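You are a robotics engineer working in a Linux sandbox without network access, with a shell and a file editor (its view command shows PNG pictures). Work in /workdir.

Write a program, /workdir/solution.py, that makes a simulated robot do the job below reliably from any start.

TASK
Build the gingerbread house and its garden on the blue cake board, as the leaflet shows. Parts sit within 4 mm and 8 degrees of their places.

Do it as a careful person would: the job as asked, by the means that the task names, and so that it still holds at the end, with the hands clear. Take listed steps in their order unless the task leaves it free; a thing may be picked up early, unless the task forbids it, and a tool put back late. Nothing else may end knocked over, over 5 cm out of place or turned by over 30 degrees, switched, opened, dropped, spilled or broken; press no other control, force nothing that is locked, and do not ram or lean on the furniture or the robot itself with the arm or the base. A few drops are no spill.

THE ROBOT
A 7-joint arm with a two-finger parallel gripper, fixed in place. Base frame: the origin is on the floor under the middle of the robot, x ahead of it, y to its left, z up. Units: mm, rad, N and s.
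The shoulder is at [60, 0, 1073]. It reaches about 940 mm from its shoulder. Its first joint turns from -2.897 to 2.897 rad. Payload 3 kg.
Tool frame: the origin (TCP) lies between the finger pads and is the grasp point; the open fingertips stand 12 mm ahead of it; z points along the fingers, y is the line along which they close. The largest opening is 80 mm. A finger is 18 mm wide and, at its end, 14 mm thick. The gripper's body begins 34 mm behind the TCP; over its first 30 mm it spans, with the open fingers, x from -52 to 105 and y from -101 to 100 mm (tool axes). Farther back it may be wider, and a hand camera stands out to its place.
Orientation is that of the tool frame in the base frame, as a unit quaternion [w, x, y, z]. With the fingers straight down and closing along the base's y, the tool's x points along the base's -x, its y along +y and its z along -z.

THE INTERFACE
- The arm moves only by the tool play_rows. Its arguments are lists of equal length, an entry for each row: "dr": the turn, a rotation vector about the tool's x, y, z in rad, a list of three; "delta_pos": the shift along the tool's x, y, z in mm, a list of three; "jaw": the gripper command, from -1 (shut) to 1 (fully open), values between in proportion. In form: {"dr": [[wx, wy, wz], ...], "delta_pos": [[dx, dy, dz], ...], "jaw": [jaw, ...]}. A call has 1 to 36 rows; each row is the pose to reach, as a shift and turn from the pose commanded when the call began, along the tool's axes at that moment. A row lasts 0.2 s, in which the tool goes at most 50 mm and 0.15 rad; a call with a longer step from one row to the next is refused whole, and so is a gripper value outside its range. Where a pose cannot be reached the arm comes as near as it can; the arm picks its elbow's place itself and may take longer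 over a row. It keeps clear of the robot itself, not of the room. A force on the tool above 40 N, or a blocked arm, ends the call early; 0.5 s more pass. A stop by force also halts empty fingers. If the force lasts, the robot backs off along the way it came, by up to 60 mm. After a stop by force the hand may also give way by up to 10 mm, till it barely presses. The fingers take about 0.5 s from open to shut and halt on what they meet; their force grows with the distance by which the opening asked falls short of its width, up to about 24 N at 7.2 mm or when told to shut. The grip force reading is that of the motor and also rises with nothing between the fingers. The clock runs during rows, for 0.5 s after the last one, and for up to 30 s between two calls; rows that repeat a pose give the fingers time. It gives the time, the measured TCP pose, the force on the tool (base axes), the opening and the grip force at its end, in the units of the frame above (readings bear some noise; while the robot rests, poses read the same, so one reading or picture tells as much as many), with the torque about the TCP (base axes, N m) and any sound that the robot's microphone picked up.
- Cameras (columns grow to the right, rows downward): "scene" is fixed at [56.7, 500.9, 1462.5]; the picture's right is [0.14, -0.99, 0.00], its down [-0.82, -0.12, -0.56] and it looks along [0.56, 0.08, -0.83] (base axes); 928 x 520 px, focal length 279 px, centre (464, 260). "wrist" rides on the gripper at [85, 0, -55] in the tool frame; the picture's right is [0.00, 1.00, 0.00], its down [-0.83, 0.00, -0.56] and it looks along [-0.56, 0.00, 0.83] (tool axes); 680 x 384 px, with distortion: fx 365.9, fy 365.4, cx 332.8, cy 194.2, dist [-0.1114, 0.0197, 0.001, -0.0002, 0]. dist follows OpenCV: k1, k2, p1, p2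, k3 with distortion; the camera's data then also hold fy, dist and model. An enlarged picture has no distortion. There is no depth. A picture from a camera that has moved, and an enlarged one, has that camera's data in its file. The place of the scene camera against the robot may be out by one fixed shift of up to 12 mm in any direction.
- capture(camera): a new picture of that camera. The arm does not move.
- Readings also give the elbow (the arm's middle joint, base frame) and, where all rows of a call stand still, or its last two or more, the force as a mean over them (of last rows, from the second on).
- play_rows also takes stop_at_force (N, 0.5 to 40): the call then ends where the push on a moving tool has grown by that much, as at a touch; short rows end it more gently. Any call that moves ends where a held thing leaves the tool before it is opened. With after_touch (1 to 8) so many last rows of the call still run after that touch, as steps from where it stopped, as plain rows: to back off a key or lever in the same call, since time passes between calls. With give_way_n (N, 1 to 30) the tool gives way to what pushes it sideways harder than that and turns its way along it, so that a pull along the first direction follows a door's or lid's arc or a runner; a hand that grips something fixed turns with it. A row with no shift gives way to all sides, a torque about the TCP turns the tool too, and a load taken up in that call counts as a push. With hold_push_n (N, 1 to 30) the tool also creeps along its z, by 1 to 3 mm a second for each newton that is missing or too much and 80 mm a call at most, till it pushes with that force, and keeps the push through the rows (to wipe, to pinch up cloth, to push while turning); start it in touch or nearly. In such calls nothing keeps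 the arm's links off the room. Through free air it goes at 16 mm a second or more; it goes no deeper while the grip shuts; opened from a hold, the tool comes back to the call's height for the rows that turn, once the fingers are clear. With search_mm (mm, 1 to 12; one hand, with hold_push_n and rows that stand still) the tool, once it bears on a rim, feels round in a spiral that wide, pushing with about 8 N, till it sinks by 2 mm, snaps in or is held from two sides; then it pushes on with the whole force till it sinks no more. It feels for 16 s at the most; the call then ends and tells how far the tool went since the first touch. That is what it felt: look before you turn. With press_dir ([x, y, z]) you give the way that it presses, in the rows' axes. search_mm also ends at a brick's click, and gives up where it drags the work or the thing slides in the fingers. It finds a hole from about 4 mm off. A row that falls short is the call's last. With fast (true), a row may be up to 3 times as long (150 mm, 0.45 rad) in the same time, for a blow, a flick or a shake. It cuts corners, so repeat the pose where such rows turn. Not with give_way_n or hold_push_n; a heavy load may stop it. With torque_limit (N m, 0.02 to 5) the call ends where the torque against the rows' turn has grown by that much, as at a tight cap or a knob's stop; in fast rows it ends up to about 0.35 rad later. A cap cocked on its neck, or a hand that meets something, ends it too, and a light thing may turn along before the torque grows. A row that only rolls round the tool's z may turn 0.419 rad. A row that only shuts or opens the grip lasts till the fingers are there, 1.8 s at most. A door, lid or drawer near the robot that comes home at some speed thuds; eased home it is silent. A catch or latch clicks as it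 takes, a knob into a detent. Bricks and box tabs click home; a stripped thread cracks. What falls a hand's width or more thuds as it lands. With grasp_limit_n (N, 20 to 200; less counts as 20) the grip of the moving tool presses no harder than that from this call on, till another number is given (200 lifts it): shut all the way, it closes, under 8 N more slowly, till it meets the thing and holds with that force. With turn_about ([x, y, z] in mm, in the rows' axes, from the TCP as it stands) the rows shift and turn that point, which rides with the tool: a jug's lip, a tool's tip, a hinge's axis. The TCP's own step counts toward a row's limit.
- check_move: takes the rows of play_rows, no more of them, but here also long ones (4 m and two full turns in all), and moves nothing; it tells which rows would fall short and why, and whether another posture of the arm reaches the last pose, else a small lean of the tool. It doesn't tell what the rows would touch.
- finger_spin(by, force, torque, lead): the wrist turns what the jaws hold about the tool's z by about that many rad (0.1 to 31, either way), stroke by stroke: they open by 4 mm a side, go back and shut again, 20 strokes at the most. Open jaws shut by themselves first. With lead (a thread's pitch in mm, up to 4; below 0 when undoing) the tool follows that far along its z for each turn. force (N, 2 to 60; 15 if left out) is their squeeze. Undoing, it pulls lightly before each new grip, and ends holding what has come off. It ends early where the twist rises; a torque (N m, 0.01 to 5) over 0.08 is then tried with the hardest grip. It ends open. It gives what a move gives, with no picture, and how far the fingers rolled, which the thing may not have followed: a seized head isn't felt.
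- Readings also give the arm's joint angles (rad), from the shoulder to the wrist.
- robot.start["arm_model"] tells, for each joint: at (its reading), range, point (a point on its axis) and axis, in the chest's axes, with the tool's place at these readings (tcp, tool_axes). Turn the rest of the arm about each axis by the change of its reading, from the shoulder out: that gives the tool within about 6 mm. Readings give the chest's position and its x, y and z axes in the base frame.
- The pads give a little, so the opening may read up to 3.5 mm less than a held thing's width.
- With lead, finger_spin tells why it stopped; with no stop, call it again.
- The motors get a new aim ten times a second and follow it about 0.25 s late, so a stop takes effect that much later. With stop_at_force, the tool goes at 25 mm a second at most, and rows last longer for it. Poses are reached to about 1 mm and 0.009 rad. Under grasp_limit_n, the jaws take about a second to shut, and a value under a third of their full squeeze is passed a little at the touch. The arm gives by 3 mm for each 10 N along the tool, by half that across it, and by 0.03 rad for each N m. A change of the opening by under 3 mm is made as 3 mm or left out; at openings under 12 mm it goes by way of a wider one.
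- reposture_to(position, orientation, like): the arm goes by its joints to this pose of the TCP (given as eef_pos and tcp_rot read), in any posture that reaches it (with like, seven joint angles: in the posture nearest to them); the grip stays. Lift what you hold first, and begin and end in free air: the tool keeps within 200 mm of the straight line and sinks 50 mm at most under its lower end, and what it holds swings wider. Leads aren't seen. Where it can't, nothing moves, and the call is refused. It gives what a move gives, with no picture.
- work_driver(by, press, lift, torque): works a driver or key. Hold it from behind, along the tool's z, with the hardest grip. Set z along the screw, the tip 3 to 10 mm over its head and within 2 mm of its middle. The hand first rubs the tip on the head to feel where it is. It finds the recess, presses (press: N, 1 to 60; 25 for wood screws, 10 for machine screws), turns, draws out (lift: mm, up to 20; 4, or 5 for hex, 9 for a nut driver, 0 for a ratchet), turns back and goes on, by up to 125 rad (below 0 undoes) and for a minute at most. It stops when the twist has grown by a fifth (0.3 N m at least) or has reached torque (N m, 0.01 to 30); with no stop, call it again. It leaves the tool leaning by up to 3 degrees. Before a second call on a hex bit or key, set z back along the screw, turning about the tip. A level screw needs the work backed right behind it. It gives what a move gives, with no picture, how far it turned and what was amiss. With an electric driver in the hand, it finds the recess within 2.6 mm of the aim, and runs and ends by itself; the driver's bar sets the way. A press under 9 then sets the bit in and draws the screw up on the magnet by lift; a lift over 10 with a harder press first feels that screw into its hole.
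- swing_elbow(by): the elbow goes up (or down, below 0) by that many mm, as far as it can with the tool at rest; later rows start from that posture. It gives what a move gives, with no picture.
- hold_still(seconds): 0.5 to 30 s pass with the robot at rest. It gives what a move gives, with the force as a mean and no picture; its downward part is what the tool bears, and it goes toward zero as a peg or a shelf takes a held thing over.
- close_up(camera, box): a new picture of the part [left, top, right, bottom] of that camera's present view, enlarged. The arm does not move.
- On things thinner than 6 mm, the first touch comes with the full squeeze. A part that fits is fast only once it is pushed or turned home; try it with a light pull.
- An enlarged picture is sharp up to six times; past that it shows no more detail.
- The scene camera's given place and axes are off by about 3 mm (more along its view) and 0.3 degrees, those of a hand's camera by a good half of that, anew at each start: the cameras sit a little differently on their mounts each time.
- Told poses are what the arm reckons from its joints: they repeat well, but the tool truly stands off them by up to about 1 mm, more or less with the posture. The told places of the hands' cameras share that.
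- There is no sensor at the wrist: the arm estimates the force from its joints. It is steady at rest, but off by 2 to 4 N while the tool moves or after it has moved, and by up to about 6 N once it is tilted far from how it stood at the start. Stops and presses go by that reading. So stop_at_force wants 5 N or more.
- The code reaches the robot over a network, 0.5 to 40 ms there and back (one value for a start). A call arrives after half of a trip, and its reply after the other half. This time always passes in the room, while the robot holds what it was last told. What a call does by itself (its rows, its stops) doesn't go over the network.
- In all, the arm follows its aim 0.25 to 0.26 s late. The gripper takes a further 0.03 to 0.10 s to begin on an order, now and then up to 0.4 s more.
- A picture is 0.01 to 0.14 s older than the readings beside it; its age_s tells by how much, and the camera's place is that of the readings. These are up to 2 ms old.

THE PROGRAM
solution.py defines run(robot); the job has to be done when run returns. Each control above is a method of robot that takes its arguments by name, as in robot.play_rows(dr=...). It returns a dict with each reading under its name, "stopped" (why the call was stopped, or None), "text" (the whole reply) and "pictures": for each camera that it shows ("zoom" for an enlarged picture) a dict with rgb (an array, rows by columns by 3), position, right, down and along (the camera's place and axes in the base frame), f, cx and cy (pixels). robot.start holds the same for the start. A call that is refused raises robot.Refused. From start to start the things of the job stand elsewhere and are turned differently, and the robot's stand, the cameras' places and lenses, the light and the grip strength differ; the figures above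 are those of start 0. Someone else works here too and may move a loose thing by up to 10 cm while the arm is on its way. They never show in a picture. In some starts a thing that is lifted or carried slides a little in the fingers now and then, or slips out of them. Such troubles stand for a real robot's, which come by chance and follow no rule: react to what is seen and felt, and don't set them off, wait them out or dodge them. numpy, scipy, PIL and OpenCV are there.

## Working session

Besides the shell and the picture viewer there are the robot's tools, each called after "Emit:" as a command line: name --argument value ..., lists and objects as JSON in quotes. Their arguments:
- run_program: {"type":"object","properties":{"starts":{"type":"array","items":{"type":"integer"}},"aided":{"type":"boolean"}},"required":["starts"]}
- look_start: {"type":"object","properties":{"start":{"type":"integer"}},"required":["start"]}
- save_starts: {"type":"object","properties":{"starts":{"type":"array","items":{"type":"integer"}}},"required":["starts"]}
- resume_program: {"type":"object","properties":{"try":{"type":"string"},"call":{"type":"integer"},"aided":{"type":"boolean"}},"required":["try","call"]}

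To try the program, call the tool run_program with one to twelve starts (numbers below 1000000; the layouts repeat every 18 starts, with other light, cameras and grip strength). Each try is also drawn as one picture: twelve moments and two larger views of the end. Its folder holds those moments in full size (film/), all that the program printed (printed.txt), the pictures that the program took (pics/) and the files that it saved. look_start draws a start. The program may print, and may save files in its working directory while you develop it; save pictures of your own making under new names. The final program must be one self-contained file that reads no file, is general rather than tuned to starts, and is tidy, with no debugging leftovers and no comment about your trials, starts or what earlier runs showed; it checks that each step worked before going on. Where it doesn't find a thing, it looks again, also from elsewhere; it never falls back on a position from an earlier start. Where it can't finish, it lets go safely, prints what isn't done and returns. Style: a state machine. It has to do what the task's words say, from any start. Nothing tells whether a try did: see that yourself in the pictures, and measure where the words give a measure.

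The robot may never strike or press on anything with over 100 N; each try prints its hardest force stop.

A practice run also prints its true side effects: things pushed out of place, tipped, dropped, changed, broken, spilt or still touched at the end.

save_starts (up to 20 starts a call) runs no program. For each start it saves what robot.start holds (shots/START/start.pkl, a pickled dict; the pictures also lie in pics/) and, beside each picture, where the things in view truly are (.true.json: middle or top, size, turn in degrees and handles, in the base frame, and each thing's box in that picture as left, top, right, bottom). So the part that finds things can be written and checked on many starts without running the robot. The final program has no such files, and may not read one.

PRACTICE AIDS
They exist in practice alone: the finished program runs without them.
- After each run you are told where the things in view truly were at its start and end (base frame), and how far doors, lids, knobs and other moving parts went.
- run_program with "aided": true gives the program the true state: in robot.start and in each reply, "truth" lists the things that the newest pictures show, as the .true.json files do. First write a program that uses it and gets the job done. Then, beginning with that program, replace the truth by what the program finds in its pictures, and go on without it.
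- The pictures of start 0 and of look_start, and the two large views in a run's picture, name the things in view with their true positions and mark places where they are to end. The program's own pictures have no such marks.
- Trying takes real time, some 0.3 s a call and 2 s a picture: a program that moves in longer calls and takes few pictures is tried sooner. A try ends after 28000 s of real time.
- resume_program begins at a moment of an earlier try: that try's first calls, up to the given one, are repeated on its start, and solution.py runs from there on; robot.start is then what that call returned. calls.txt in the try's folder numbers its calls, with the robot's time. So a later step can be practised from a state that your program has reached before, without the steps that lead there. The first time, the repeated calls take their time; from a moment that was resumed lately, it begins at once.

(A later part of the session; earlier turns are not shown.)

```bash
cd /workdir; cat src/d_arm.py src/e_plan.py
```

```text
# ------------------------------------------------------------------------------ the arm

SHOULDER = np.array([60.0, 0.0, 1073.0])
FULL_STRETCH = 716.0            # from the shoulder to the wrist
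CAMERA = pose((85, 0, -55), np.array([[0, -0.826, -0.564], [1, 0, 0], [0, -0.564, 0.826]]))
CAMERA_PITCH = rad(34.3)        # between the fingers and the camera's line of sight
PADS = pose((0, 0, 3))          # the middle of the pads
WHOLE = {'wrist': (0, 0, 680, 384), 'scene': (0, 0, 928, 520)}
MOST_ROWS = 30


def pointing(yaw, tilt=0.0):
    """Fingers down with the camera looking toward yaw, then tilted toward where it looks."""
    return turned(Z, yaw) @ turned(Y, -tilt) @ pose(turn=np.diag([-1.0, 1.0, -1.0]))


def looking_at(target, yaw, pitch, distance):
    """The tool's pose from which the camera sees the target, pitch away from straight down."""
    T = pointing(yaw, pitch - CAMERA_PITCH)
    return shifted(T, target - apply(T @ CAMERA, Z * distance))


def bearing(point):
    return heading(point - SHOULDER)


def radius(point):
    return np.linalg.norm((point - SHOULDER)[:2])


def around_shoulder(angle, distance):
    """The point of the table at this bearing and radius."""
    return np.r_[SHOULDER[:2] + distance * np.array([np.cos(angle), np.sin(angle)]), RACK_TOP]


def easy_pose(angle):
    """A pose high over the table at this bearing, with every joint well within its range."""
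    return shifted(pointing(angle + np.pi / 4), around_shoulder(angle, 470) + Z * 270)


def posture(T):
    """With the elbow up: the wrist's distance from the shoulder, its bend, and its roll from mid-range."""
    x, z = T[:3, 0], T[:3, 2]
    line = T[:3, 3] - 207 * z - SHOULDER
    line -= 88 * unit(line - (line @ z) * z)
    stretch = np.linalg.norm(line)
    at_wrist = np.arccos(np.clip((393 ** 2 + stretch ** 2 - 327 ** 2) / (2 * 393 * stretch), -1, 1))
    pitch = np.arcsin(line[2] / stretch) - at_wrist - 0.21
    forearm = unit(line * [1, 1, 0]) * np.cos(pitch) + Z * np.sin(pitch)
    level, hinge = unit(np.cross(Z, line)), np.cross(forearm, z)
    side = np.sign(hinge @ level)
    hinge = side * hinge + 0.6 * level
    roll = np.arctan2(z @ np.cross(hinge, x), hinge @ x)
    return stretch, side * np.arccos(forearm @ z), wrapped(0.75 * np.pi + roll)


def strain(T):
    """How awkward a pose is for the arm; infinite if it is out of the question."""
    stretch, bend, roll = posture(T)
    if stretch > FULL_STRETCH or bend < -0.55 or abs(roll) > 2.7:
        return np.inf
    return (max(stretch - 650, 0) / 25) ** 2 + (max(0.45 - bend, 0) / 0.35) ** 2 + (max(abs(roll) - 2, 0) / 0.35) ** 2


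def sweep(A, B, stride, turn, eased=False):
    """Poses from A to B, a stride and a turn apart at most, the way round that the wrist allows."""
    def attitude(T):
        axis = np.cross(-Z, T[:3, 2])
        lean = unit(axis) * np.arctan2(np.linalg.norm(axis), -T[2, 2])
        return np.r_[T[:3, 3], lean, heading(-(pose(turn=-lean) @ T)[:3, 0])]

    start, change = attitude(A), attitude(B) - attitude(A)
    allowed = wrapped(bearing(B[:3, 3]) - bearing(A[:3, 3])) - (posture(B)[2] - posture(A)[2])
    change[6] = allowed + wrapped(change[6] - allowed) if gap(A, B)[1] > 0.3 else wrapped(change[6])
    count = max(np.linalg.norm(change[:3]) / stride, (np.linalg.norm(change[3:6]) + abs(change[6])) / turn, 1e-6)
    shares = np.linspace(0, 1, int(np.ceil(count * 1.5 + 1 if eased else count)) + 1)[1:]
    shares = shares ** 2 * (3 - 2 * shares) if eased else shares
    return [pose(at[:3], at[3:6]) @ pointing(at[6]) for at in start + shares[:, None] * change]


class Arm:
    """Moves the tool, works the jaws and takes pictures."""

    def __init__(self, robot):
        self.robot = robot
        self.opening = 80.0
        self.hand = Body(hand_shape(80), np.eye(4))
        self.correction, self.gains = np.eye(4), np.ones(3)
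        self._note(robot.start)
        self.commanded = self.T

    def _note(self, reply):
        self.width, self.grip_force, self.elbow = reply['width'], reply['grasp_force'], np.array(reply['elbow'])
        self.hand.T = pose(reply['eef_pos'], Rotation.from_quat(np.roll(reply['tcp_rot'], -1)).as_matrix())
        self.hand.shape = hand_shape(round(self.width))

    @property
    def T(self):
        return self.hand.T

    @property
    def holding(self):
        return self.grip_force > 0.7 and self.width > self.opening + 0.3

    def _rows(self, poses):
        steps = np.array([twist(inverse(self.commanded) @ T) for T in poses])
        for before, turn in zip(steps[:, 3:], steps[1:, 3:]):
            turn[:] = min(turn, turn - 2 * np.pi * unit(turn), key=lambda way: np.linalg.norm(way - before))
        return dict(delta_pos=steps[:, :3].tolist(), dr=steps[:, 3:].tolist(), jaw=[self.opening / 40 - 1] * len(poses))

    def _play(self, poses, **options):
        for some in np.array_split(np.array(poses), -(-len(poses) // MOST_ROWS)):
            reply = self.robot.play_rows(**self._rows(some), **options)
            self._note(reply)
            # The joints stick and slip, so one reading tells only roughly what is commanded.
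            self.commanded = self.T if reply['stopped'] else between(some[-1], self.T, 0.4)
            if reply['stopped']:
                return False
        return True

    def _through(self, goals, *pace):
        return [T for A, B in zip([self.commanded, *goals], goals) for T in sweep(A, B, *pace)]

    def reaches(self, *goals):
        """Whether the arm can go through these poses in turn."""
        try:
            return 'would fall short' not in self.robot.check_move(**self._rows(self._through(goals, 400, 1.0)))
        except self.robot.Refused:
            return False

    def move(self, *goals):
        """Straight moves through free air; tells whether the arm arrived."""
        free = self._play(self._through(goals, 45, 0.14, True))
        distance, angle = gap(self.T, goals[-1])
        return free and distance < 6 and angle < 0.05

    def settle(self, goal, point=(0, 0, 0)):
        """Goes to a pose close by, until a point that rides with the tool is well in its place."""
        for _ in range(4):
            miss = apply(goal, point) - apply(self.T, point)
            if np.linalg.norm(miss * [1, 1, 0.4]) < 0.55 and gap(self.T, goal)[1] < 0.009:
                break
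            self.move(goal)

    def creep(self, shift, stride, force=6.0):
        """A slow straight shift that ends at a touch; tells whether it went all the way."""
        return self._play(sweep(self.commanded, shifted(self.commanded, shift), stride, 1), stop_at_force=force)

    def jaws(self, opening):
        self.opening = float(np.clip(opening, 0, 80))
        self._play([self.commanded] * 3)

    def raise_elbow(self):
        """Brings the elbow back over the line to the wrist if it has strayed to the side."""
        wrist = apply(self.T, Z * -207)
        if abs((self.elbow - SHOULDER) @ unit(np.cross(Z, wrist - SHOULDER))) > 45:
            self._note(self.robot.swing_elbow(by=100))

    def look(self, camera='wrist', box=None):
        """An undistorted picture of a part of the camera's view, by default of all."""
        reply = self.robot.close_up(camera=camera, box=[int(edge) for edge in box or WHOLE[camera]])
        picture, hand = reply['pictures']['zoom'], Body(self.hand.shape, self.T)
        return View(picture, hand, self.correction, self.gains) if camera == 'wrist' else View(picture, hand)

    def look_closer(self, body, whole, margin):
        """An enlarged picture of a body that the whole view shows, in a list; none if it would gain nothing."""
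        pixels, depth = whole.project(apply(body.T, body.shape.wires))
        shown = whole.holds(pixels)
        if not shown.any():
            return []
        # The raw picture, in which the box is given, has a longer focal length at its middle.
        flat = (pixels[shown] - whole.middle) / whole.focal
        pixels = whole.middle + 366 * flat * (1 - 0.1 * np.minimum((flat ** 2).sum(1, keepdims=True), 1))
        low, high = pixels.min(0), pixels.max(0)
        share = max(((high - low + 2 * margin * 366 / depth[shown].min()) / whole.size).max(), 1 / 4)
        if share > 0.8:
            return []
        size = np.array(WHOLE['wrist'][2:])
        corner = np.clip((low + high - share * size) / 2, 0, (1 - share) * size)
        return [self.look(box=[*corner, *(corner + share * size)])]


# ------------------------------------------------------------------------------ the plan

@dataclass(eq=False)
class Grip:
    pose: np.ndarray    # of the tool in the part's frame
    width: float
    cost: float
    squash: float       # to what share of its width the pads press the part


@dataclass
class Kind:
    shape: Shape
    symmetry: int       # in how many turns about its z it looks the same
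    grips: list
    squeeze: float      # by how much the jaws are asked to shut under its width
    face: tuple = (0, 1, 0)     # the side from which it is seen best
    rock: float = 0.003         # how far it may rock from pad to pad
    drops: tuple = (0,)         # how far over its seat it may be let go


def grips(width, yaws, spots, tilts, cost=0.0, squash=1.0):
    """Grips with the middle of the pads at spots of a part."""
    return [Grip(pose(spot) @ pointing(yaw, rad(tilt)) @ inverse(PADS), width, cost + (tilt / 35) ** 2, squash)
            for yaw in yaws for spot in spots for tilt in tilts]


BY_FACES, BY_EDGES, ALL_ROUND = (0, np.pi), (-np.pi / 2, np.pi / 2), np.arange(16) * np.pi / 8
SLIGHT, STEEP = (0, -12, 12, -24, 24), (0, -12, 12, -22, 22, -30, 30, -37, 37, -45, 45)


def gumdrop(material):
    holds = grips(19.5, ALL_ROUND, [(0, 0, 15.5)], STEEP) + grips(19.5, ALL_ROUND, [(0, 0, 18)], STEEP, 0.7)
    return Kind(gumdrop_shape(material), 16, holds, 4.2, face=(0, 0, 0), drops=(0, 2, 4))


def tree(shape):
    """Trees are too thin to be pinched by their faces, so they hang by the tips of a tier."""
    return Kind(shape, 2, grips(33.5, BY_EDGES, [(0, 0, 51)], STEEP), 2.5, rock=0.03)


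KINDS = {
    'gable': Kind(gable_shape(), 2, grips(7, BY_FACES, [(0, 0, 84)], SLIGHT, squash=0.9)
                  + grips(7, BY_FACES, [(-45, 0, 56), (45, 0, 56)], STEEP + (-55, 55), 2, 0.9), 4.2),
    'wall': Kind(wall_shape(), 2, grips(7, BY_FACES, [(0, 0, 42)], SLIGHT, squash=0.9), 4.2),
    'door': Kind(door_shape(), 2, grips(29.5, BY_EDGES, [(0, 0, 28)], STEEP)
                 + grips(29.5, BY_EDGES, [(0, -4, 33), (0, 4, 33)], STEEP, 1), 3.3),
    'roof': Kind(roof_shape(), 1, grips(28, BY_FACES, [(8.3, 0, 18)], (0,), squash=0.945)
                 + grips(28, BY_FACES, [(8.3, 0, 20.5)], STEEP[1:], squash=0.945), 2.7, face=(0, 0, 1)),
    'chimney': Kind(chimney_shape(), 2, grips(26, BY_FACES, [(0, 0, 32)], STEEP), 2.0),
    'dark tree': tree(dark_tree_shape()),
    'pale tree': tree(pale_tree_shape()),
    'orange gumdrop': gumdrop(ORANGE),
    'purple gumdrop': gumdrop(PURPLE),
    'yellow gumdrop': gumdrop(YELLOW),
    'fence': Kind(fence_shape(), 2, grips(60, BY_EDGES, [(0, 0, 23), (0, 0, 27)], SLIGHT), 0.7, drops=(1,)),
    'candy stick': Kind(stick_shape(), 16, grips(12, ALL_ROUND, [(0, 0, 42)], SLIGHT), 3.2, face=(0, 0, 0)),
}


class Part(Body):
    def __init__(self, name, T=NOWHERE, carrier=None):
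        self.name, self.kind = name, KINDS[name]
        super().__init__(self.kind.shape, T, carrier)


@dataclass
class Gate:
    """A stretch of the way into a seat on which a part may catch, as heights over the seat."""
    top: float
    passed: float
    swivel: float = 0.0     # the part goes through it turned by this much, to be narrower


@dataclass(eq=False)
class Seat:
    """A part's place on a base, and the way from which it comes in, in its own frame."""
    name: str
    base: Body
    pose: np.ndarray
    gates: list
    rim: bool = True        # whether the last gate is a socket with a level rim
    way: tuple = (0, 0, 1)
    mate: 'Seat' = None     # the seat of the part that it slots into
    part: Part = None
    tries: int = 0

    @property
    def T(self):
        if self.mate:
            return self.base.T @ pose((*self.mate.part.local[:2, 3], 0), self.pose[:3, :3])
        return self.base.T @ self.pose

    def has(self, part):
        """Whether the part sits here, well within what the leaflet allows."""
        kind, local = part.kind, inverse(self.T) @ part.T
        spin = 0 if kind.symmetry > 2 else wrapped(heading(local[:3, 0]) * kind.symmetry) / kind.symmetry
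        return (part.name == self.name and np.linalg.norm(part.centre - apply(self.T, kind.shape.centre)) < 2.8
                and np.hypot(np.arccos(min(local[2, 2], 1)), spin) < rad(5.5))


def leaflet_steps(board):
    def seat(name, place, *gates, yaw=0.0, z=0.0, **more):
        return Seat(name, board, pose((*place, z), Z * yaw), list(gates), **more)

    across, sides = np.pi / 2, (-1, 1)
    pitch = np.arctan2(RIDGE[1] - EAVE[1], EAVE[0])
    on_slope = pose((EAVE[0], 0, EAVE[1]), Y * pitch) @ pose((-42.7, 0, 0))
    dark_trees = [seat('dark tree', place, Gate(10.5, 4.5), yaw=across) for place in TREES]
    return [
        [seat('gable', (0, HOUSE_Y + side * 42.1), Gate(12.5, 3.5)) for side in sides],
        [seat('wall', (side * 51.75, HOUSE_Y), Gate(82, 52, rad(30)), Gate(12.5, 4.5), yaw=across) for side in sides],
        [seat('door', (0, DOOR_Y), Gate(9.5, 4.5))],
        [Seat('roof', board, pose(Y * HOUSE_Y, Z * yaw) @ on_slope, [Gate(10, 2.5)], rim=False, way=(-0.15, 0, 1))
         for yaw in (0, np.pi)],
        [seat('chimney', (0, HOUSE_Y), Gate(10, 2.5), z=99.3, rim=False)],
        dark_trees,
        [seat('pale tree', place, Gate(70, 65), Gate(35, 30), Gate(10.5, 4.5), rim=False, mate=mate)
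         for place, mate in zip(TREES, dark_trees)],
        [seat(colour + ' gumdrop', place, Gate(7, 2.5), rim=False)
         for colour, place in zip(('orange', 'purple', 'yellow'), GUMDROPS)],
        [seat('fence', place, Gate(9.5, 4.5)) for place in FENCES],
        [seat('candy stick', place, Gate(15.5, 6)) for place in STICKS],
    ]


@dataclass
class Plan:
    part: Part
    seat: Seat
    grip: Grip
    turn: float         # of the part on its seat, one of those in which it looks the same
    drop: float
    pick_opening: float = 0.0
    place_opening: float = 0.0

    @property
    def depth(self):
        """How far the fingertips reach down past the part's top."""
        return apply(self.part.T, self.part.shape.corners)[:, 2].max() - self.pick()[2, 3] + 15

    @property
    def way(self):
        return self.seat.T[:3, :3] @ self.seat.way

    @property
    def seated(self):
        return self.seat.T @ turned(Z, self.turn)

    def pick(self, height=0.0):
        return shifted(self.part.T @ self.grip.pose, Z * height)

    def over(self, height=0.0):
        """The part's pose at a height over the place where it is let go."""
        return shifted(self.seated, self.way * (self.drop + height))

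    def place(self, height=0.0):
        return self.over(height) @ self.grip.pose

    def hidden(self, height, bodies):
        """How much of the part the others hide from the camera at a height over its seat."""
        others = [body for body in bodies if body is not self.part]
        return hidden_share(Body(self.part.shape, self.over(height)), self.place(height), others)


def room_for_hand(T, way, width, obstacles):
    """The cost of bringing the open hand to a pose along a way, and the opening that suits best."""
    best = np.inf, 0
    for play, cost in ((7, 0), (4.5, 0.4), (3, 1.2)):
        shape, least = hand_shape(round(width + 2 * play)), 8
        for height in (0, 12, 30, 60):
            if least > 1:
                least = clearance(Body(shape, shifted(T, way * height)), obstacles, least)
        if least > 1:
            best = min(best, (cost + ((8 - least) / 3.5) ** 2, width + 2 * play))
        if least == 8:
            break
    return best


def hidden_share(body, T, obstacles):
    """How much of a body the obstacles hide from the camera when the tool is at T."""
    origin = (T @ CAMERA)[:3, 3]
    sight = apply(body.T, body.shape.wires[::4]) - origin
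    return np.mean(cast(obstacles, origin, unit(sight))[0] < np.linalg.norm(sight, axis=1))


def viewpoints(part, start, bodies):
    """Poses of the tool from which the camera sees a part's face, the best first."""
    others, face = [body for body in bodies if body is not part], part.T[:3, :3] @ part.kind.face

    def cost(T):
        edge_on = max(0.8 - abs((T @ CAMERA)[:3, 2] @ face), 0)
        return strain(T) + 5 * hidden_share(part, T, others) + 10 * edge_on + 0.4 * gap(start, T)[1]

    poses = [looking_at(part.centre, yaw, CAMERA_PITCH, distance) for yaw in ALL_ROUND for distance in (230, 300)]
    return sorted((T for T in poses if strain(T) < np.inf), key=cost)[:10]


def plans(parts, seats, bodies, held=None):
    """The ways to bring one of the parts to one of the seats, the best first; held is the grip, if it has one."""
    known = {}

    def remembered(function, T, *arguments):
        key = function, (np.round(T, 2) + 0).tobytes()
        if key not in known:
            known[key] = function(T, *arguments)
        return known[key]

    queue = []
    for part, seat in itertools.product(parts, seats):
        kind = part.kind
        turns = np.arange(kind.symmetry) * 2 * np.pi / kind.symmetry if part.name == seat.name else ()
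        for turn, drop, grip in itertools.product(turns, kind.drops, [held] if held else kind.grips):
            plan = Plan(part, seat, grip, turn, drop, grip.width if held else 0)
            ends = [plan.place()] if held else [plan.place(), plan.pick()]
            if max(T[2, 2] for T in ends) < -0.55:
                cost = grip.cost + drop / 3 + sum(remembered(strain, T) - 2 * np.log(-T[2, 2]) for T in ends)
                queue.append((cost + 3 * seat.tries, len(queue), plan))
    heapq.heapify(queue)
    while queue and queue[0][0] < np.inf:
        cost, index, plan = heapq.heappop(queue)
        if plan.place_opening:
            yield plan
            continue
        obstacles = [body for body in bodies if body is not plan.part]
        if plan.pick_opening:
            extra, plan.place_opening = remembered(room_for_hand, plan.place(), plan.way, plan.grip.width, obstacles)
            if extra < np.inf:
                extra += 6 * plan.hidden(plan.seat.gates[-1].top + 3, bodies)
        else:
            extra, plan.pick_opening = remembered(room_for_hand, plan.pick(), Z, plan.grip.width, obstacles)
        heapq.heappush(queue, (cost + extra, index, plan))


def route(hand, load, goal, obstacles):
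    """Waypoints to the goal: up, across and down, no higher than it takes; None if there is no room."""
    start, obstacles = hand.T, [body for body in obstacles if body is not load]
    riders = [(hand.shape, np.eye(4))] + ([(load.shape, load.local)] if load else [])

    def room(T, limit):
        return min(clearance(Body(shape, T @ local), obstacles, limit) for shape, local in riders)

    def raised(T, height, pull):
        inward = -pull * unit((T[:3, 3] - SHOULDER) * [1, 1, 0])
        return shifted(T, inward + Z * max(height - T[2, 3], 0))

    lowest = min(start[2, 3], goal[2, 3])
    ends = min(room(start, 10), room(goal, 10)) - 1.5
    for pull, rise in sorted(itertools.product((0, 70, 140), range(0, 301, 30)), key=sum):
        first, last = raised(start, lowest + rise, pull), raised(goal, lowest + rise, pull)
        legs = (first, last, 20 if rise else ends + 1), (start, first, ends), (last, goal, ends)
        if all(room(T, least + 1) > least and posture(T)[0] < FULL_STRETCH
               for A, B, least in legs for T in sweep(A, B, 18, 0.15)):
            return [first, last, goal]
    return None
```

```bash
cd /workdir; cat src/f_table.py src/g_job.py
```

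```text
# ------------------------------------------------------------------------------ the table

LOOSE_PARTS = ('roof', 'roof', 'chimney', 'orange gumdrop', 'purple gumdrop', 'yellow gumdrop')
SEEN = 0.42     # the support from which a fit is believed

# How far a body's pose may be off, as twists in its own frame.
FLAT = (8, 8, 0, 0, 0, 0.08)
SNUG = (1, 1, 0.2, 0.008, 0.003, 0.02)
FREE = (4, 4, 4, 0.1, 0.1, 0.1)


def levelled(T, height):
    return pose((*T[:2, 3], height), Z * heading(T[:3, 0]))


def lying(shape, turn, level):
    """The pose at the origin in which a shape, so turned, rests on a level."""
    return pose((0, 0, level - apply(turn, shape.corners)[:, 2].min())) @ turn


class Table:
    """What stands on the table and where, as far as the pictures have shown it."""

    def __init__(self):
        self.board, self.leaflet = Body(board_shape()), Body(leaflet_shape())
        self.rack, self.tray = Body(rack_shape()), Body(tray_shape())
        self.levels = {self.board: BOARD_TOP, self.leaflet: TABLE_TOP, self.rack: RACK_TOP, self.tray: TABLE_TOP}
        self.slots = [Seat(name, self.rack, pose((x, y, 0)), [Gate(11, 4.5)])
                      for name, (_, _, places) in RACK_SLOTS.items() for x, y in places]
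        self.parts = [Part(slot.name, slot.T, self.rack) for slot in self.slots] + [Part(name) for name in LOOSE_PARTS]
        self.bodies = [TABLE, *self.levels, *self.parts]

    def riders(self, body):
        return [part for part in self.parts if part.carrier is body]

    def others(self, body):
        return [other for other in self.bodies if other is not body]

    def under(self, point):
        """The board or the rack, if the point is over one of them."""
        bases = [self.board, self.rack]
        return [*bases, None][cast(bases, point + Z * 50, -Z[None])[1][0]]

    def free_to_lift(self, part):
        above = [other for other in self.parts if other is not part]
        return all(clearance(Body(part.shape, shifted(part.T, Z * height)), above, 1) > -2 for height in (8, 20))

    def parking(self, part):
        """Free places where a part can stand for a while: slots of the rack, or the tray's floor."""
        seats = [slot for slot in self.slots if slot.name == part.name] or [
            Seat(part.name, TABLE, inverse(TABLE.T) @ self.tray.T @ pose((x, y, 4), Z * yaw), [Gate(10, 2)], rim=False)
            for x in (-30, 30) for y in (-80, 0, 80) for yaw in ALL_ROUND[::4] if yaw < 2 * np.pi / part.kind.symmetry]
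        others = [other for other in self.parts if other is not part]
        return [seat for seat in seats if seat.T[2, 3] > 0 and clearance(Body(part.shape, seat.T), others, 9) > 8]

    def locate(self, body, views, middle, within):
        """Searches the views for an upright body within a distance of a point; tells whether it is there."""
        group = [body, *self.riders(body)]
        known = [other for other in self.bodies if other not in group]
        rest, turn = pose((0, 0, self.levels.get(body, TABLE_TOP + 2))), np.pi
        if body is self.leaflet:
            rest, turn = rest @ turned(Z, bearing(middle) - np.pi / 2), 0.7
        spread = FLAT if body in self.levels else (5, 5, 2, 0, 0, 0.1)
        found = [(0, body.T)]
        for merit, body.T in search(group, [rest], views, known, middle, within, turn):
            support = fit(body, views, known, spread, np.clip(body.shape.radius / 7, 6, 20), group[1:])
            if support > SEEN:
                found.append((support * merit, body.T))
        body.T = max(found, key=lambda pair: pair[0])[1]
        return len(found) > 1

    def sightings(self, part, views, middle, within):
        """Poses in which a part may stand or lie within a distance of a point."""
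        turns = [np.eye(4), turned(X, np.pi / 2), turned(X, np.pi)]
        rests = [lying(part.shape, turn, level) for turn in turns for level in (TABLE_TOP + 2, RACK_TOP + 2, 763)]
        return [T for _, T in search([part], rests, views, self.others(part), middle, within, wanted=6)]

    def identify(self, part, views, guesses):
        """Puts a part where the views bear out one of the guesses best; tells whether they bear out any."""
        found = [(SEEN, part.T)]
        for guess in guesses:
            for spread, reach, credit in ((SNUG, 3, 0.05), (FREE, 9, 0)):
                part.T = guess
                found.append((fit(part, views, self.bodies, spread, reach) + credit, part.T))
        support, T = max(found, key=lambda pair: pair[0])
        part.put(T, self.under(apply(T, part.shape.centre)))
        return support > SEEN

    def follow(self, body, views, reach=4):
        """Refits the board, the rack or the tray; tells whether it is where it was taken to be."""
        before = body.T = levelled(body.T, self.levels[body])
        spread = (reach / 2, reach / 2, 0.5, 0.001, 0.001, reach / 300)
        if fit(body, views, self.bodies, spread, reach, self.riders(body)) < SEEN:
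            body.T = before
            return False
        return True

    def refit(self, part, views, spread, reach):
        """Refits a part; tells whether it is where it was taken to be."""
        before = part.T
        if fit(part, views, self.bodies, spread, reach) < SEEN:
            part.T = before
            return False
        return True

    def refit_loose(self, part, views):
        """Refits a loose part, which stands level unless it rests on a rim."""
        if not self.refit(part, views, (3, 3, 2, 0.06, 0.06, 0.08), 6):
            return False
        free = part.T
        part.T = levelled(free, min(TABLE_TOP, TRAY_FLOOR, key=lambda level: abs(level - free[2, 3])))
        distance, angle = gap(part.T, free)
        if distance > 3 or angle > 0.07 or not self.refit(part, views, (1, 1, 0.5, 0.003, 0.003, 0.04), 3):
            part.T = free
        return True

    def refit_held(self, part, squash, views, pads):
        """Refits the part in the fingers if it has clearly slid or swung between the pads."""
        shape = part.shape.squashed(inverse(part.T) @ pads, squash)

        def attempt(slide, spread):
            body = Body(shape, shifted(part.T, -Z * slide))
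            return fit(body, views, self.others(part), spread, 4, frame=pads), body.T

        as_held, _ = attempt(0, (0.05, 0.1, 0.05, 0.0005, 0.0005, 0.0005))
        swung = (0.5, 0.25, 1.5, part.kind.rock, 0.03, 0.004)
        support, T = max((attempt(slide, swung) for slide in (0, -4, 4, 8, 12)),
                         key=lambda found: found[0] - 0.004 * gap(part.T, found[1])[0])
        if support > max(as_held + 0.06, 0.6):
            part.T = T

# ------------------------------------------------------------------------------ the job

HOVER = 70.0        # over a grip, for the look before and after
MOST_TRIES = 6      # for each seat
NUDGES = [(0, 0), (0, 0), *[(r * np.cos(a), r * np.sin(a)) for r in (0.8, 1.6) for a in np.arange(5) * 2.5 + r]]


class Job:
    """The state machine: each state is a method that returns the next one."""

    def __init__(self, robot):
        self.arm, self.table = Arm(robot), Table()
        self.steps = leaflet_steps(self.table.board)
        self.plan = None
        self.views = []         # pictures that the next state goes on with
        self.guesses = []       # where a part that went missing may be
        self.gates = []         # those that the part in the hand has still to pass
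        self.attempts = 0       # at the first of them
        self.board_searches = 0

    def run(self):
        state = self.find_board
        while state:
            state = state()

    # -- helpers

    @property
    def seats(self):
        return [seat for step in self.steps for seat in step]

    @property
    def open_seats(self):
        """The free seats of the first step that is not done."""
        return next(filter(None, ([seat for seat in step if not seat.part] for step in self.steps)), [])

    @property
    def load(self):
        return next(iter(self.table.riders(self.arm.hand)), None)

    def follow_route(self, goal):
        path = route(self.arm.hand, self.load, goal, self.table.bodies)
        if not (path and self.arm.reaches(*path) and self.arm.move(*path)):
            return False
        self.arm.raise_elbow()
        return True

    def travel(self, goal):
        """Goes to a pose round everything that is known, if need be by way of an easy pose; tells whether it arrived."""
        if self.follow_route(goal):
            return True
        easy = easy_pose(bearing(self.arm.T[:3, 3]))
        return ((self.arm.holding or not self.load) and self.arm.reaches(easy, goal)
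                and self.follow_route(easy) and self.follow_route(goal))

    def view_of(self, target, swing=0.0, pitch=0.35, distance=440):
        """A picture of a point in a list, which is empty if the arm cannot get there."""
        arrived = self.travel(looking_at(target, bearing(target) + swing, pitch, distance))
        return [self.arm.look()] if arrived else []

    def look_at(self, body, margin=8):
        """The whole view from where the hand is, and an enlarged one of a body."""
        whole = self.arm.look()
        return [whole, *self.arm.look_closer(body, whole, margin)]

    def first_workable(self, candidates):
        for plan in itertools.islice(candidates, 60):
            fetch = [] if self.load else [plan.pick(HOVER), plan.pick(), plan.pick(HOVER)]
            if self.arm.reaches(easy_pose(bearing(plan.part.centre)), *fetch, plan.place(HOVER), plan.place()):
                return plan
        return None

    def detours(self, parts, seats):
        """Plans that park a part where it can be taken anew with a grip that suits its seat."""
        for part in parts:
            for place in self.table.parking(part):
                parked = Part(part.name, place.T)
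                if not place.has(part) and self.first_workable(plans([parked], seats, self.table.others(part))):
                    yield from itertools.islice(plans([part], [place], self.table.bodies), 12)

    # -- states that find things

    def find_board(self):
        arm, table = self.arm, self.table
        self.board_searches += 1
        table.locate(table.board, [arm.look('scene')], SHOULDER, 1200)
        arm.move(shifted(arm.T, Z * max(1100 - arm.T[2, 3], 0)))
        guesses = [table.board.centre] * table.board.found
        guesses += [around_shoulder(angle, 580) for angle in bearing(arm.T[:3, 3]) + np.arange(0, -3, -0.6)]
        for guess in guesses:
            self.views = self.view_of(guess)
            if self.views and table.locate(table.board, self.views, guess, 600):
                arm.gains = arm.gains * white_balance(table.board, self.views)
                self.views[0].adjust(arm.correction, arm.gains)
                return self.find_leaflet
        return self.finish

    def find_leaflet(self):
        table, middle = self.table, self.table.board.centre
        behind = around_shoulder(bearing(middle), radius(middle) + 220) + Z * 130
        for swing in (0, 0.4, -0.4):
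            if table.locate(table.leaflet, self.views + self.view_of(behind, swing, 1.0, 480), middle, 450):
                break
        return self.calibrate_camera

    def calibrate_camera(self):
        arm, table = self.arm, self.table
        close = [view for swing, pitch in ((1.1, 0.6), (0, 0.1), (-1.1, 0.6))
                 for view in self.view_of(table.board.centre, swing, pitch, 260)]
        if fit(table.board, self.views + close, table.bodies, FLAT, 10) < 0.6 * SEEN:
            return self.find_board if self.board_searches < 3 else self.finish
        arm.correction = calibrate(table.board, self.views + close, table.bodies)
        return self.survey

    def survey(self):
        """Looks to both sides of the board for whatever has not been found."""
        table, middle = self.table, self.table.board.centre
        for swing, farther in ((0.6, 0), (0.9, 0), (0.4, 150), (0.3, -150)):
            missing = [body for body in (table.rack, *table.riders(None), table.tray) if not body.found]
            if not missing:
                break
            for side in (-1, 1):
                self.views += self.view_of(around_shoulder(bearing(middle) + side * swing, radius(middle) + farther))
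            for body in missing:
                if not table.locate(body, self.views, middle, 600) and self.plan and body in table.parts:
                    table.identify(body, self.views, table.sightings(body, self.views, middle, 600))
        return self.choose

    def seek(self):
        """Looks from three sides for a part that is not where it was taken to be."""
        table, part = self.table, self.plan.part
        middle = np.r_[part.centre[:2], RACK_TOP + 20]
        views = [view for swing in (0, 1.1, -1.1) for view in self.view_of(middle, swing, 0.5, 330)]
        for body in (table.board, table.rack, table.tray):
            if np.linalg.norm(body.centre - middle) < 220 and not table.follow(body, views, 6):
                table.locate(body, views, body.centre, 350)
        guesses = [part.T, *self.guesses, *table.sightings(part, views, middle, 220)]
        if not table.identify(part, views, guesses):
            part.put(NOWHERE, None)
        for seat in self.open_seats:
            if seat.has(part):
                seat.part = part
        self.guesses = []
        return self.choose

    # -- states that fetch a part

    def choose(self):
        table, seats = self.table, [seat for seat in self.open_seats if seat.tries < MOST_TRIES]
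        if not seats:
            return self.finish
        used = [seat.part for seat in self.seats]
        parts = [part for part in table.parts if part not in used and part.name in [seat.name for seat in seats]]
        ready = [part for part in parts if part.found and table.free_to_lift(part)]
        plan = self.first_workable(plans(ready, seats, table.bodies)) or self.first_workable(self.detours(ready, seats))
        if plan:
            self.plan = plan
            (plan.seat if plan.seat in seats else seats[0]).tries += 1
            return self.approach
        if all(part.found for part in parts):
            return self.finish
        for seat in seats:
            seat.tries += MOST_TRIES // 2
        self.views = []
        return self.survey

    def approach(self):
        arm, table, plan, part = self.arm, self.table, self.plan, self.plan.part
        arm.jaws(plan.pick_opening)
        if not self.travel(plan.pick(HOVER)):
            return self.choose
        expected, self.views = part.T, self.look_at(part)
        if part.carrier:
            seen = table.follow(part.carrier, self.views, 6) and table.refit(part, self.views, SNUG, 3)
        else:
            seen = table.refit_loose(part, self.views)
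        if not seen:
            return self.seek
        return self.grasp if gap(part.T, expected)[0] < 8 else self.choose

    def grasp(self):
        arm, table, plan, part = self.arm, self.table, self.plan, self.plan.part
        height = plan.depth + 8
        arm.move(plan.pick(height))
        views = self.look_at(part)
        if not table.refit(part, views, np.multiply(SNUG, 0.6), 2.5):
            return self.seek
        arm.settle(plan.pick(height))
        if arm.creep(-Z * height, 3):
            arm.settle(plan.pick())
            arm.jaws(plan.grip.width + 2.2)
            arm.jaws(plan.grip.width - part.kind.squeeze)
            if arm.holding and arm.width < plan.grip.width + 3:
                self.guesses = [part.T]
                # The pads centre and square the part; its other errors stay.
                error = twist(inverse(plan.pick()) @ arm.T) * [1, 0, 1, 0, 1, 0]
                part.put(arm.T @ inverse(plan.grip.pose @ pose(error[:3], error[3:])), arm.hand)
                return self.lift
            arm.jaws(plan.pick_opening)
        arm.creep(Z * height, 4, 8)
        return self.seek

    def lift(self):
        arm = self.arm
        for height, stride in ((16, 3), (25, 5)):
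            arm.creep(Z * height, stride, 10)
            if not arm.holding:
                return self.lost
        return self.carry

    def lost(self):
        """The part has slipped out of the fingers."""
        arm, plan, part = self.arm, self.plan, self.plan.part
        self.guesses.append(plan.seated)
        fallen = shifted(part.T, Z * (RACK_TOP - part.T[2, 3]))
        part.put(min(fallen, *self.guesses, key=lambda T: gap(T, fallen)[0] + 30 * (T is fallen)), None)
        arm.jaws(plan.pick_opening)
        arm.creep(Z * 50, 5, 10)
        return self.seek

    # -- states that set a part in

    def target(self, height, nudge=(0, 0), swivel=0.0):
        """The tool's pose that holds the part at a height over its seat."""
        return self.plan.over(height) @ pose((*nudge, 0), Z * swivel) @ inverse(self.load.local)

    def height(self):
        """How high the part in the hand is over its seat."""
        return (inverse(self.plan.over()) @ self.load.T)[2, 3]

    def go_to_height(self, height):
        if abs(height - self.height()) > 1:
            self.arm.creep(self.plan.way * (height - self.height()), 4, 9)

    def lookout(self):
        """The height from which the part in the hand and its seat are first looked at."""
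        heights = self.plan.seat.gates[0].top + np.arange(25, 101, 15)
        return next((height for height in heights if self.plan.hidden(height, self.table.bodies) < 0.25), heights[0])

    def easiest(self, *poses):
        """Of poses of the tool, the one that suits the arm best and leaves the hand the most room."""
        obstacles = self.table.others(self.load)
        return min(poses, key=lambda T: strain(T) - clearance(Body(self.arm.hand.shape, T), obstacles, 10))

    def entry(self, height, nudge=(0, 0)):
        """The target for the next gate, turned as that asks, the way that is nearest."""
        poses = [self.target(height, nudge, side * self.gates[0].swivel) for side in (-1, 1)]
        return min(poses, key=lambda T: gap(T, self.arm.T)[1])

    def watch(self):
        """Refits the part in the hand and its seat to fresh pictures; tells whether the seat's base was seen."""
        arm, table, part, seat = self.arm, self.table, self.load, self.plan.seat
        views = self.look_at(part, 14)
        table.refit_held(part, self.plan.grip.squash, views, arm.T @ PADS)
        seen = seat.base is TABLE or table.follow(seat.base, views[:1])
        if seat.mate:
            table.refit(seat.mate.part, views, (0.3, 0.5, 0.1, 0.003, 0.002, 0.005), 2.5)
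        return seen

    def sound(self):
        """Sets the part down on its socket's rim, to square it and to feel how far it hangs from the fingers."""
        rim, part = self.gates[0].top, self.load
        self.go_to_height(rim + 16)
        self.arm.settle(self.easiest(self.target(rim + 16, (0, 5)), self.target(rim + 16, (0, -5))))
        if not self.arm.creep(self.plan.way * -20, 1.5, 7):
            part.T = shifted(part.T, Z * (rim + 0.5 - self.height()))
        self.go_to_height(rim + 5)

    def carry(self):
        table, seat = self.table, self.plan.seat
        self.gates, self.attempts = list(seat.gates), 0
        for looked_again in (False, True):
            height, swivel = self.lookout(), self.gates[0].swivel
            arrived = self.travel(self.easiest(self.target(height, swivel=swivel), self.target(height, swivel=-swivel)))
            if not self.arm.holding:
                return self.lost
            if not arrived:
                return self.put_back
            if self.watch() or looked_again:
                break
            views = self.view_of(seat.base.centre) + self.view_of(seat.base.centre, 0.8)
            if not (table.follow(seat.base, views, 8) or table.locate(seat.base, views, seat.base.centre, 350)):
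                return self.put_back
        return self.insert

    def insert(self):
        arm, plan, gate = self.arm, self.plan, self.gates[0]
        self.go_to_height(gate.top + 3)
        self.watch()
        self.go_to_height(gate.top + 3)
        arm.settle(self.entry(gate.top + 3, NUDGES[self.attempts]), self.load.local[:3, 3])
        goal = gate.passed - 2.5 if self.gates[1:] else 0 if plan.drop else -2
        arm.creep(plan.way * (goal - self.height()), 1.5, 9)
        if not arm.holding:
            return self.lost
        self.watch()
        if self.height() > gate.passed:
            return self.back_off
        self.gates, self.attempts = self.gates[1:], 0
        if not self.gates:
            return self.release
        arm.settle(self.target(self.height()))
        return self.insert

    def back_off(self):
        """The part has stopped short: it has caught on something, or hangs lower than it was taken to."""
        seat = self.plan.seat
        self.attempts += 1
        if self.attempts == len(NUDGES):
            self.go_to_height(seat.gates[0].top + 15)
            return self.put_back
        if seat.rim and not self.gates[1:] and self.attempts % 4 == 1:
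            self.sound()
        if self.gates[0] is seat.gates[0]:
            self.go_to_height(self.lookout())
            self.watch()
        return self.insert if self.arm.holding else self.lost

    def put_back(self):
        """Finds a place to park the part in the hand."""
        table, plan = self.table, self.plan
        if not self.arm.holding:
            return self.lost
        if plan.seat not in self.seats:
            return self.set_down
        parking = self.first_workable(plans([plan.part], table.parking(plan.part), table.bodies, plan.grip))
        if not parking:
            return self.set_down
        self.plan = parking
        return self.carry

    def set_down(self):
        """Lowers the part until it rests on whatever is under it, and lets go."""
        arm, plan, part = self.arm, self.plan, self.plan.part
        arm.creep(Z * (TABLE_TOP - 3 - apply(part.T, part.shape.corners)[:, 2].min()), 4, 7)
        arm.jaws(plan.grip.width + 9)
        part.put(part.T, None)
        arm.creep(Z * (plan.depth + 12), 4, 8)
        return self.seek

    def release(self):
        arm, plan = self.arm, self.plan
        arm.jaws(plan.place_opening)
        plan.part.put(plan.seated, None if plan.seat.base is TABLE else plan.seat.base)
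        self.guesses = []
        arm.creep(plan.way * (plan.depth + 12), 4, 8)
        return self.check if plan.seat in self.seats else self.choose

    def check(self):
        """Looks whether the part sits in its place now that it is let go."""
        arm, table, plan, part = self.arm, self.table, self.plan, self.plan.part
        if any(map(self.travel, viewpoints(part, arm.T, table.bodies))):
            views = self.look_at(part)
            table.follow(table.board, views)
            if table.identify(part, views, [plan.seated]) and plan.seat.has(part):
                plan.seat.part = part
                return self.choose
        self.guesses = [plan.seated]
        return self.seek

    def finish(self):
        self.travel(easy_pose(bearing(self.arm.T[:3, 3])))
        undone = [seat.name for seat in self.seats if not seat.part]
        print('Not done: ' + ', '.join(undone) if undone else 'The house and its garden are built.')


def run(robot):
    Job(robot).run()
```

```bash
cd /workdir; cat dev/wrap.py dev/mk.py dev/sum.sh dev/tr.sh dev/rep.py dev/prof.py
```

```text
# ======================= development wrapper =======================
import pickle as _pk, time as _time, traceback as _tb, base64 as _b64
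_LOG, _CUR = [], {'call': 0, 'state': '', 'truth': None, 'job': None, 'time': 0}
def _r(T): t = twist(T); return '[%.1f %.1f %.1f|%.1f %.1f %.1f]' % (*t[:3], *np.degrees(t[3:]))
def _name(b):
    t = _CUR['job'].table
    return getattr(b, 'name', None) or {id(t.board): 'board', id(t.rack): 'rack', id(t.tray): 'tray', id(t.leaflet): 'leaflet'}.get(id(b), '?')
def _say(*a):
    _LOG.append(('say', ' '.join(str(x) for x in a)))
class _Proxy:
    def __init__(self, robot): self.r, self.start, self.Refused = robot, robot.start, robot.Refused
    def __getattr__(self, name):
        def call(**k):
            _CUR['call'] += 1; t = _time.time()
            try: rep = getattr(self.r, name)(**k)
            except self.r.Refused as e:
                _say('   REFUSED', name, str(e)[:200]); raise
            if rep.get('truth'): _CUR['truth'] = rep['truth']
            _CUR['time'] = rep.get('time_s', _CUR['time'])
            _LOG.append(('call', _CUR['call'], name, k, {a: b for a, b in rep.items() if a != 'pictures'}, _time.time() - t))
            if name == 'check_move':
                if 'would fall short' in rep: _say('   short', str(rep['would fall short'])[:160])
            elif name != 'close_up':
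                _say('   #%d %s n%d d%s f%s w%.1f g%.0f %s' % (_CUR['call'], name[:4], len(k.get('jaw', [])), np.round(k.get('delta_pos', [[0]])[-1], 1).tolist(), rep['force'], rep['width'], rep['grasp_force'], (rep['stopped'] or '')[:90] + str(rep.get('sound', '') or '')))
            return rep
        return call
def _snap(job):
    B = job.table.bodies; idx = {id(b): i for i, b in enumerate(B)}; idx[id(job.arm.hand)] = -1
    return [(b.local.copy(), idx[id(b.carrier)] if b.carrier else None, b.T.copy()) for b in B]
_look, _fit, _locate = Arm.look, fit, Table.locate
def _look2(self, camera='wrist', box=None):
    v = _look(self, camera, box); v.id = _CUR['call']
    _LOG.append(('view', v.id, v.T.copy(), v.focal, v.middle, self.T.copy(), self.width, self.gains, _CUR['state'], _snap(_CUR['job']), _CUR['truth']))
    return v
Arm.look = _look2
def _truth_err(b):
    c = b.centre; best = min(_CUR['truth'] or [], key=lambda t: np.linalg.norm(c - t['centre']), default=None)
    if best is None or np.linalg.norm(c - best['centre']) > 12: return ''
    return ' err%s %.0f t%s' % (np.round(c - best['centre'], 1).tolist(), np.degrees(wrapped(2 * (heading(b.T[:3, 0]) - rad(best['yaw']))) / 2), best['tilt'])
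def fit(body, views, others, spread, reach, riders=(), frame=None):
    before = body.T; s = _fit(body, views, others, spread, reach, riders, frame)
    if not _CUR.get('quiet'):
        F = before if frame is None else frame
        _say('  fit %s %s %.2f %s%s' % (_name(body), [v.id for v in views], s, _r(inverse(F) @ body.T @ inverse(before) @ F), _truth_err(body)))
        _LOG.append(('fit', _name(body), _CUR['job'].table.bodies.index(body), [v.id for v in views], s, before, np.array(spread), reach, frame, _snap(_CUR['job'])))
    _CUR['best'] = max(_CUR.get('best', 0), s); _CUR.setdefault('all', []).append(s)
    return s
def _locate2(self, body, *a, **k):
    _CUR['quiet'], _CUR['best'] = True, 0; ok = _locate(self, body, *a, **k); _CUR['quiet'] = False
    _say('  locate', _name(body), [v.id for v in a[0]], ok, '%.2f' % _CUR['best'], _r(body.T), _truth_err(body)); return ok
Table.locate = _locate2
_refit_held = Table.refit_held
def _rh(self, part, squash, views, pads):
    before = part.T; _CUR['quiet'], _CUR['best'], _CUR['all'] = True, 0, []; r = _refit_held(self, part, squash, views, pads); _CUR['quiet'] = False
    _say('  held', part.name, [v.id for v in views], 'as %.2f best %.2f' % (_CUR['all'][0], _CUR['best']), 'MOVED ' + _r(inverse(pads) @ part.T @ inverse(before) @ pads) if gap(before, part.T)[0] > 0.01 else '', _truth_err(part)); return r
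Table.refit_held = _rh
_identify = Table.identify
def _id2(self, part, views, guesses):
    _CUR['quiet'], _CUR['best'], _CUR['all'] = True, 0, []; ok = _identify(self, part, views, guesses); _CUR['quiet'] = False
    seat = _CUR['job'].plan.seated
    _say('  ident', part.name, [v.id for v in views], ok, np.round(_CUR['all'], 2).tolist(), _r(inverse(seat) @ part.T) if gap(seat, part.T)[0] < 20 else 'at' + _r(part.T), _truth_err(part))
    _LOG.append(('fit', part.name, self.bodies.index(part), [v.id for v in views], _CUR['best'], part.T, None, 0, None, _snap(_CUR['job']))); return ok
Table.identify = _id2
def _state(job):
    P = job.table.parts; S = [s for st in job.steps for s in st]; plan = job.plan
    d = dict(snap=_snap(job), seats=[(P.index(s.part) if s.part else None, s.tries) for s in S], corr=job.arm.correction, gains=job.arm.gains, opening=job.arm.opening, plan=None)
    if plan: d['plan'] = {**vars(plan), 'part': P.index(plan.part), 'seat': S.index(plan.seat) if plan.seat in S else 0, 'grip': vars(plan.grip)}
    return _pk.loads(_pk.dumps(d))
def _restore(job, d):
    B, P, S = job.table.bodies, job.table.parts, [s for st in job.steps for s in st]
    for b, (local, c, _) in zip(B, d['snap']): b.carrier, b.local = (None if c is None else job.arm.hand if c < 0 else B[c]), local
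    for s, (p, n) in zip(S, d['seats']): s.part, s.tries = (None if p is None else P[p]), n
    job.arm.correction, job.arm.gains, job.arm.opening = d['corr'], d['gains'], d['opening']
    job.gates = list(S[d['plan']['seat']].gates) if d['plan'] else []
    if d['plan']: p = d['plan']; job.plan = Plan(**{**p, 'part': P[p['part']], 'seat': S[p['seat']], 'grip': Grip(**p['grip'])})
def run(robot):
    job = _CUR['job'] = Job(_Proxy(robot)); state = job.find_board; t0 = _time.time(); _CUR['truth'] = robot.start.get('truth')
    if _RESUME:
        name, _CUR['call'], d = _pk.loads(_b64.b64decode(_RESUME)); _restore(job, d); state = getattr(job, name)
    try:
        while state:
            n = _CUR['state'] = state.__name__; p = job.plan
            extra = ''
            if n == 'approach': extra = '%s grip %s open %.0f/%.0f drop %.1f try %d' % (p.part.name, _r(p.grip.pose @ inverse(pointing(0))), p.pick_opening, p.place_opening, p.drop, p.seat.tries)
            if n in ('release', 'check'): extra = p.part.name + ' off ' + _r(inverse(p.seated) @ p.part.T)
            _say('%s @%d t%.0f real%.0f %s' % (n.upper(), _CUR['call'], _CUR['time'], _time.time() - t0, extra))
            _LOG.append(('state', n, _CUR['call'], _state(job)))
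            if n == 'choose' and sum(bool(s.part) for st in job.steps for s in st) >= _STOP: break
            state = state()
    except Exception:
        print(_tb.format_exc()[-900:]); _say(_tb.format_exc())
    finally:
        _LOG.append(('state', 'end', _CUR['call'], _state(job)))
        _pk.dump(_LOG, open('log.pkl', 'wb')); open('trace.txt', 'w').write('\n'.join(e[1] for e in _LOG if e[0] == 'say') + '\n')
        print('real %.0f s, sim %.0f s, calls %d' % (_time.time() - t0, _CUR['time'], _CUR['call']))
"""mk.py final | dev [stop=N] [resume=RUN:CALL]"""
import sys,glob,pickle,base64
src='\n'.join(open(f).read() for f in sorted(glob.glob('/workdir/src/*.py')))
opt=dict(a.split('=') for a in sys.argv[2:])
if sys.argv[1]=='dev':
    res=''
    if 'resume' in opt:
        run,call=opt['resume'].split(':'); L=pickle.load(open(glob.glob(f'/workdir/runs/{run}*/log.pkl')[0],'rb'))
        ev=[e for e in L if e[0]=='state' and e[2]==int(call)]; e=ev[int(opt.get('k',0))]
        res=base64.b64encode(pickle.dumps((opt.get('state',e[1]),e[2],e[3]))).decode(); print('resume at',e[1])
    src+=open('/workdir/dev/wrap.py').read()+f'\n_STOP={opt.get("stop",99)}\n_RESUME={res!r}\n'
    if 'extra' in opt: src+=open(opt['extra']).read()
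open('/workdir/solution.py','w').write(src); compile(src,'s','exec'); print(len(src.splitlines()),'lines')
#!/bin/bash
# sum.sh RUN : one line per event
grep -E "^(APPR|LOST|FINI|SEEK|PUT|BACK|SET_|SURV|INSP|Trace)|ident|short|stopped|REFU|MOVED|crack|thud|snap" /workdir/runs/$1*/trace.txt | sed -e 's/: the force on the tool changed[^.]*//' -e 's/; the commanded.*//' -e 's/, /,/g' -e 's/-0\.0\b/0/g' -e 's/\b0\.0\b/0/g' -e 's/ real[0-9]*//' -e 's/ t[0-9]* / /' -e 's/ (1 is at the shoulder)//' -e 's/another posture.*//' -e 's/stopped in row/STOP/' -e 's/APPROACH/AP/' -e 's/ drop 0 / /' -e 's/ try 0//' -e 's/ grip / /' -e 's/ True / /' -e 's/^ *//' -e 's/ err\[.*//' | cut -c1-${2:-110}
#!/bin/bash
# tr.sh RUN FROM TO : trace without settle rows
awk -v a=$2 -v b=$3 '{ if (match($0,/[@#][0-9]+/)) c=substr($0,RSTART+1,RLENGTH-1)+0; if (c>=a && c<=b) print }' /workdir/runs/$1*/trace.txt | grep -v -E "play n[12] .* g[0-9]+ $" | sed -e 's/: the force on the tool changed.*//' -e 's/, /,/g' -e 's/-0\.0/0/g' -e 's/\b0\.0/0/g'| cut -c1-140
from lib import *
import json,os
from PIL import Image
class Run:
    def __init__(s,run):
        s.dir=glob.glob(f'/workdir/runs/{run}*')[0] if not os.path.isdir(run) else run
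        s.L=pickle.load(open(s.dir+'/log.pkl','rb')); s.V={e[1]:e for e in s.L if e[0]=='view'}; s.C={e[1]:e for e in s.L if e[0]=='call'}
        s.F=[e for e in s.L if e[0]=='fit']; s.S=[e for e in s.L if e[0]=='state']
        s.files=dict(zip(sorted(s.V),sorted(glob.glob(s.dir+'/pics/*_zoom.png'),key=lambda f:int(os.path.basename(f).split('_')[0]))[-len(s.V):]))
    def view(s,i):
        e=s.V[i]; f=s.files[i]; p=json.load(open(f[:-3]+'json')); p['rgb']=np.array(Image.open(f).convert('RGB'))
        v=View(p,Body(hand_shape(round(e[6])),e[5]),gains=e[7]); v.T=e[2]; v.id=i; return v
    def table(s,snap,hand=None):
        t=Table(); B=t.bodies
        for b,(local,c,T) in zip(B,snap):
            if c is None or c<0: b.carrier,b.local=None,T
            else: b.carrier,b.local=B[c],local
        return t
    def after(s,i):
        f=[e for e in s.F if max(e[3])==i or i in e[3][-2:]]
        return s.table(f[-1][9] if f else s.V[i][9])
if __name__=='__main__':
    # rep.py RUN cols scale ids... (prefix r = raw)
    r=Run(sys.argv[1]); ims=[]
    for a in sys.argv[4:]:
        i=int(a.lstrip('r')); v=r.view(i); t=r.after(i)
        im=np.clip(v.rgb[:,:,::-1]*1.2,0,255).astype(np.uint8) if a[0]=='r' else overlay(v,[b for b in t.bodies[1:] if b.found],[TABLE])
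        cv2.putText(im,str(i),(5,18),0,0.55,(0,255,255),1); ims.append(im)
    mont(ims,'/workdir/m.png',int(sys.argv[2]),float(sys.argv[3]))
from rep import *
import cProfile,pstats
r=Run('021_start5'); d=[e for e in r.S if e[1]=='choose' and e[2]==452][0][3]
t=r.table(d['snap']); steps=leaflet_steps(t.board)
parts=[p for p in t.parts if 'gumdrop' in p.name]
def go():
    t0=time.time(); p=next(plans(parts,steps[7],t.bodies)); print(time.time()-t0,p.part.name,p.drop,rT(p.grip.pose))
cProfile.run('go()','/tmp/p'); pstats.Stats('/tmp/p').sort_stats('cumtime').print_stats(14)
```

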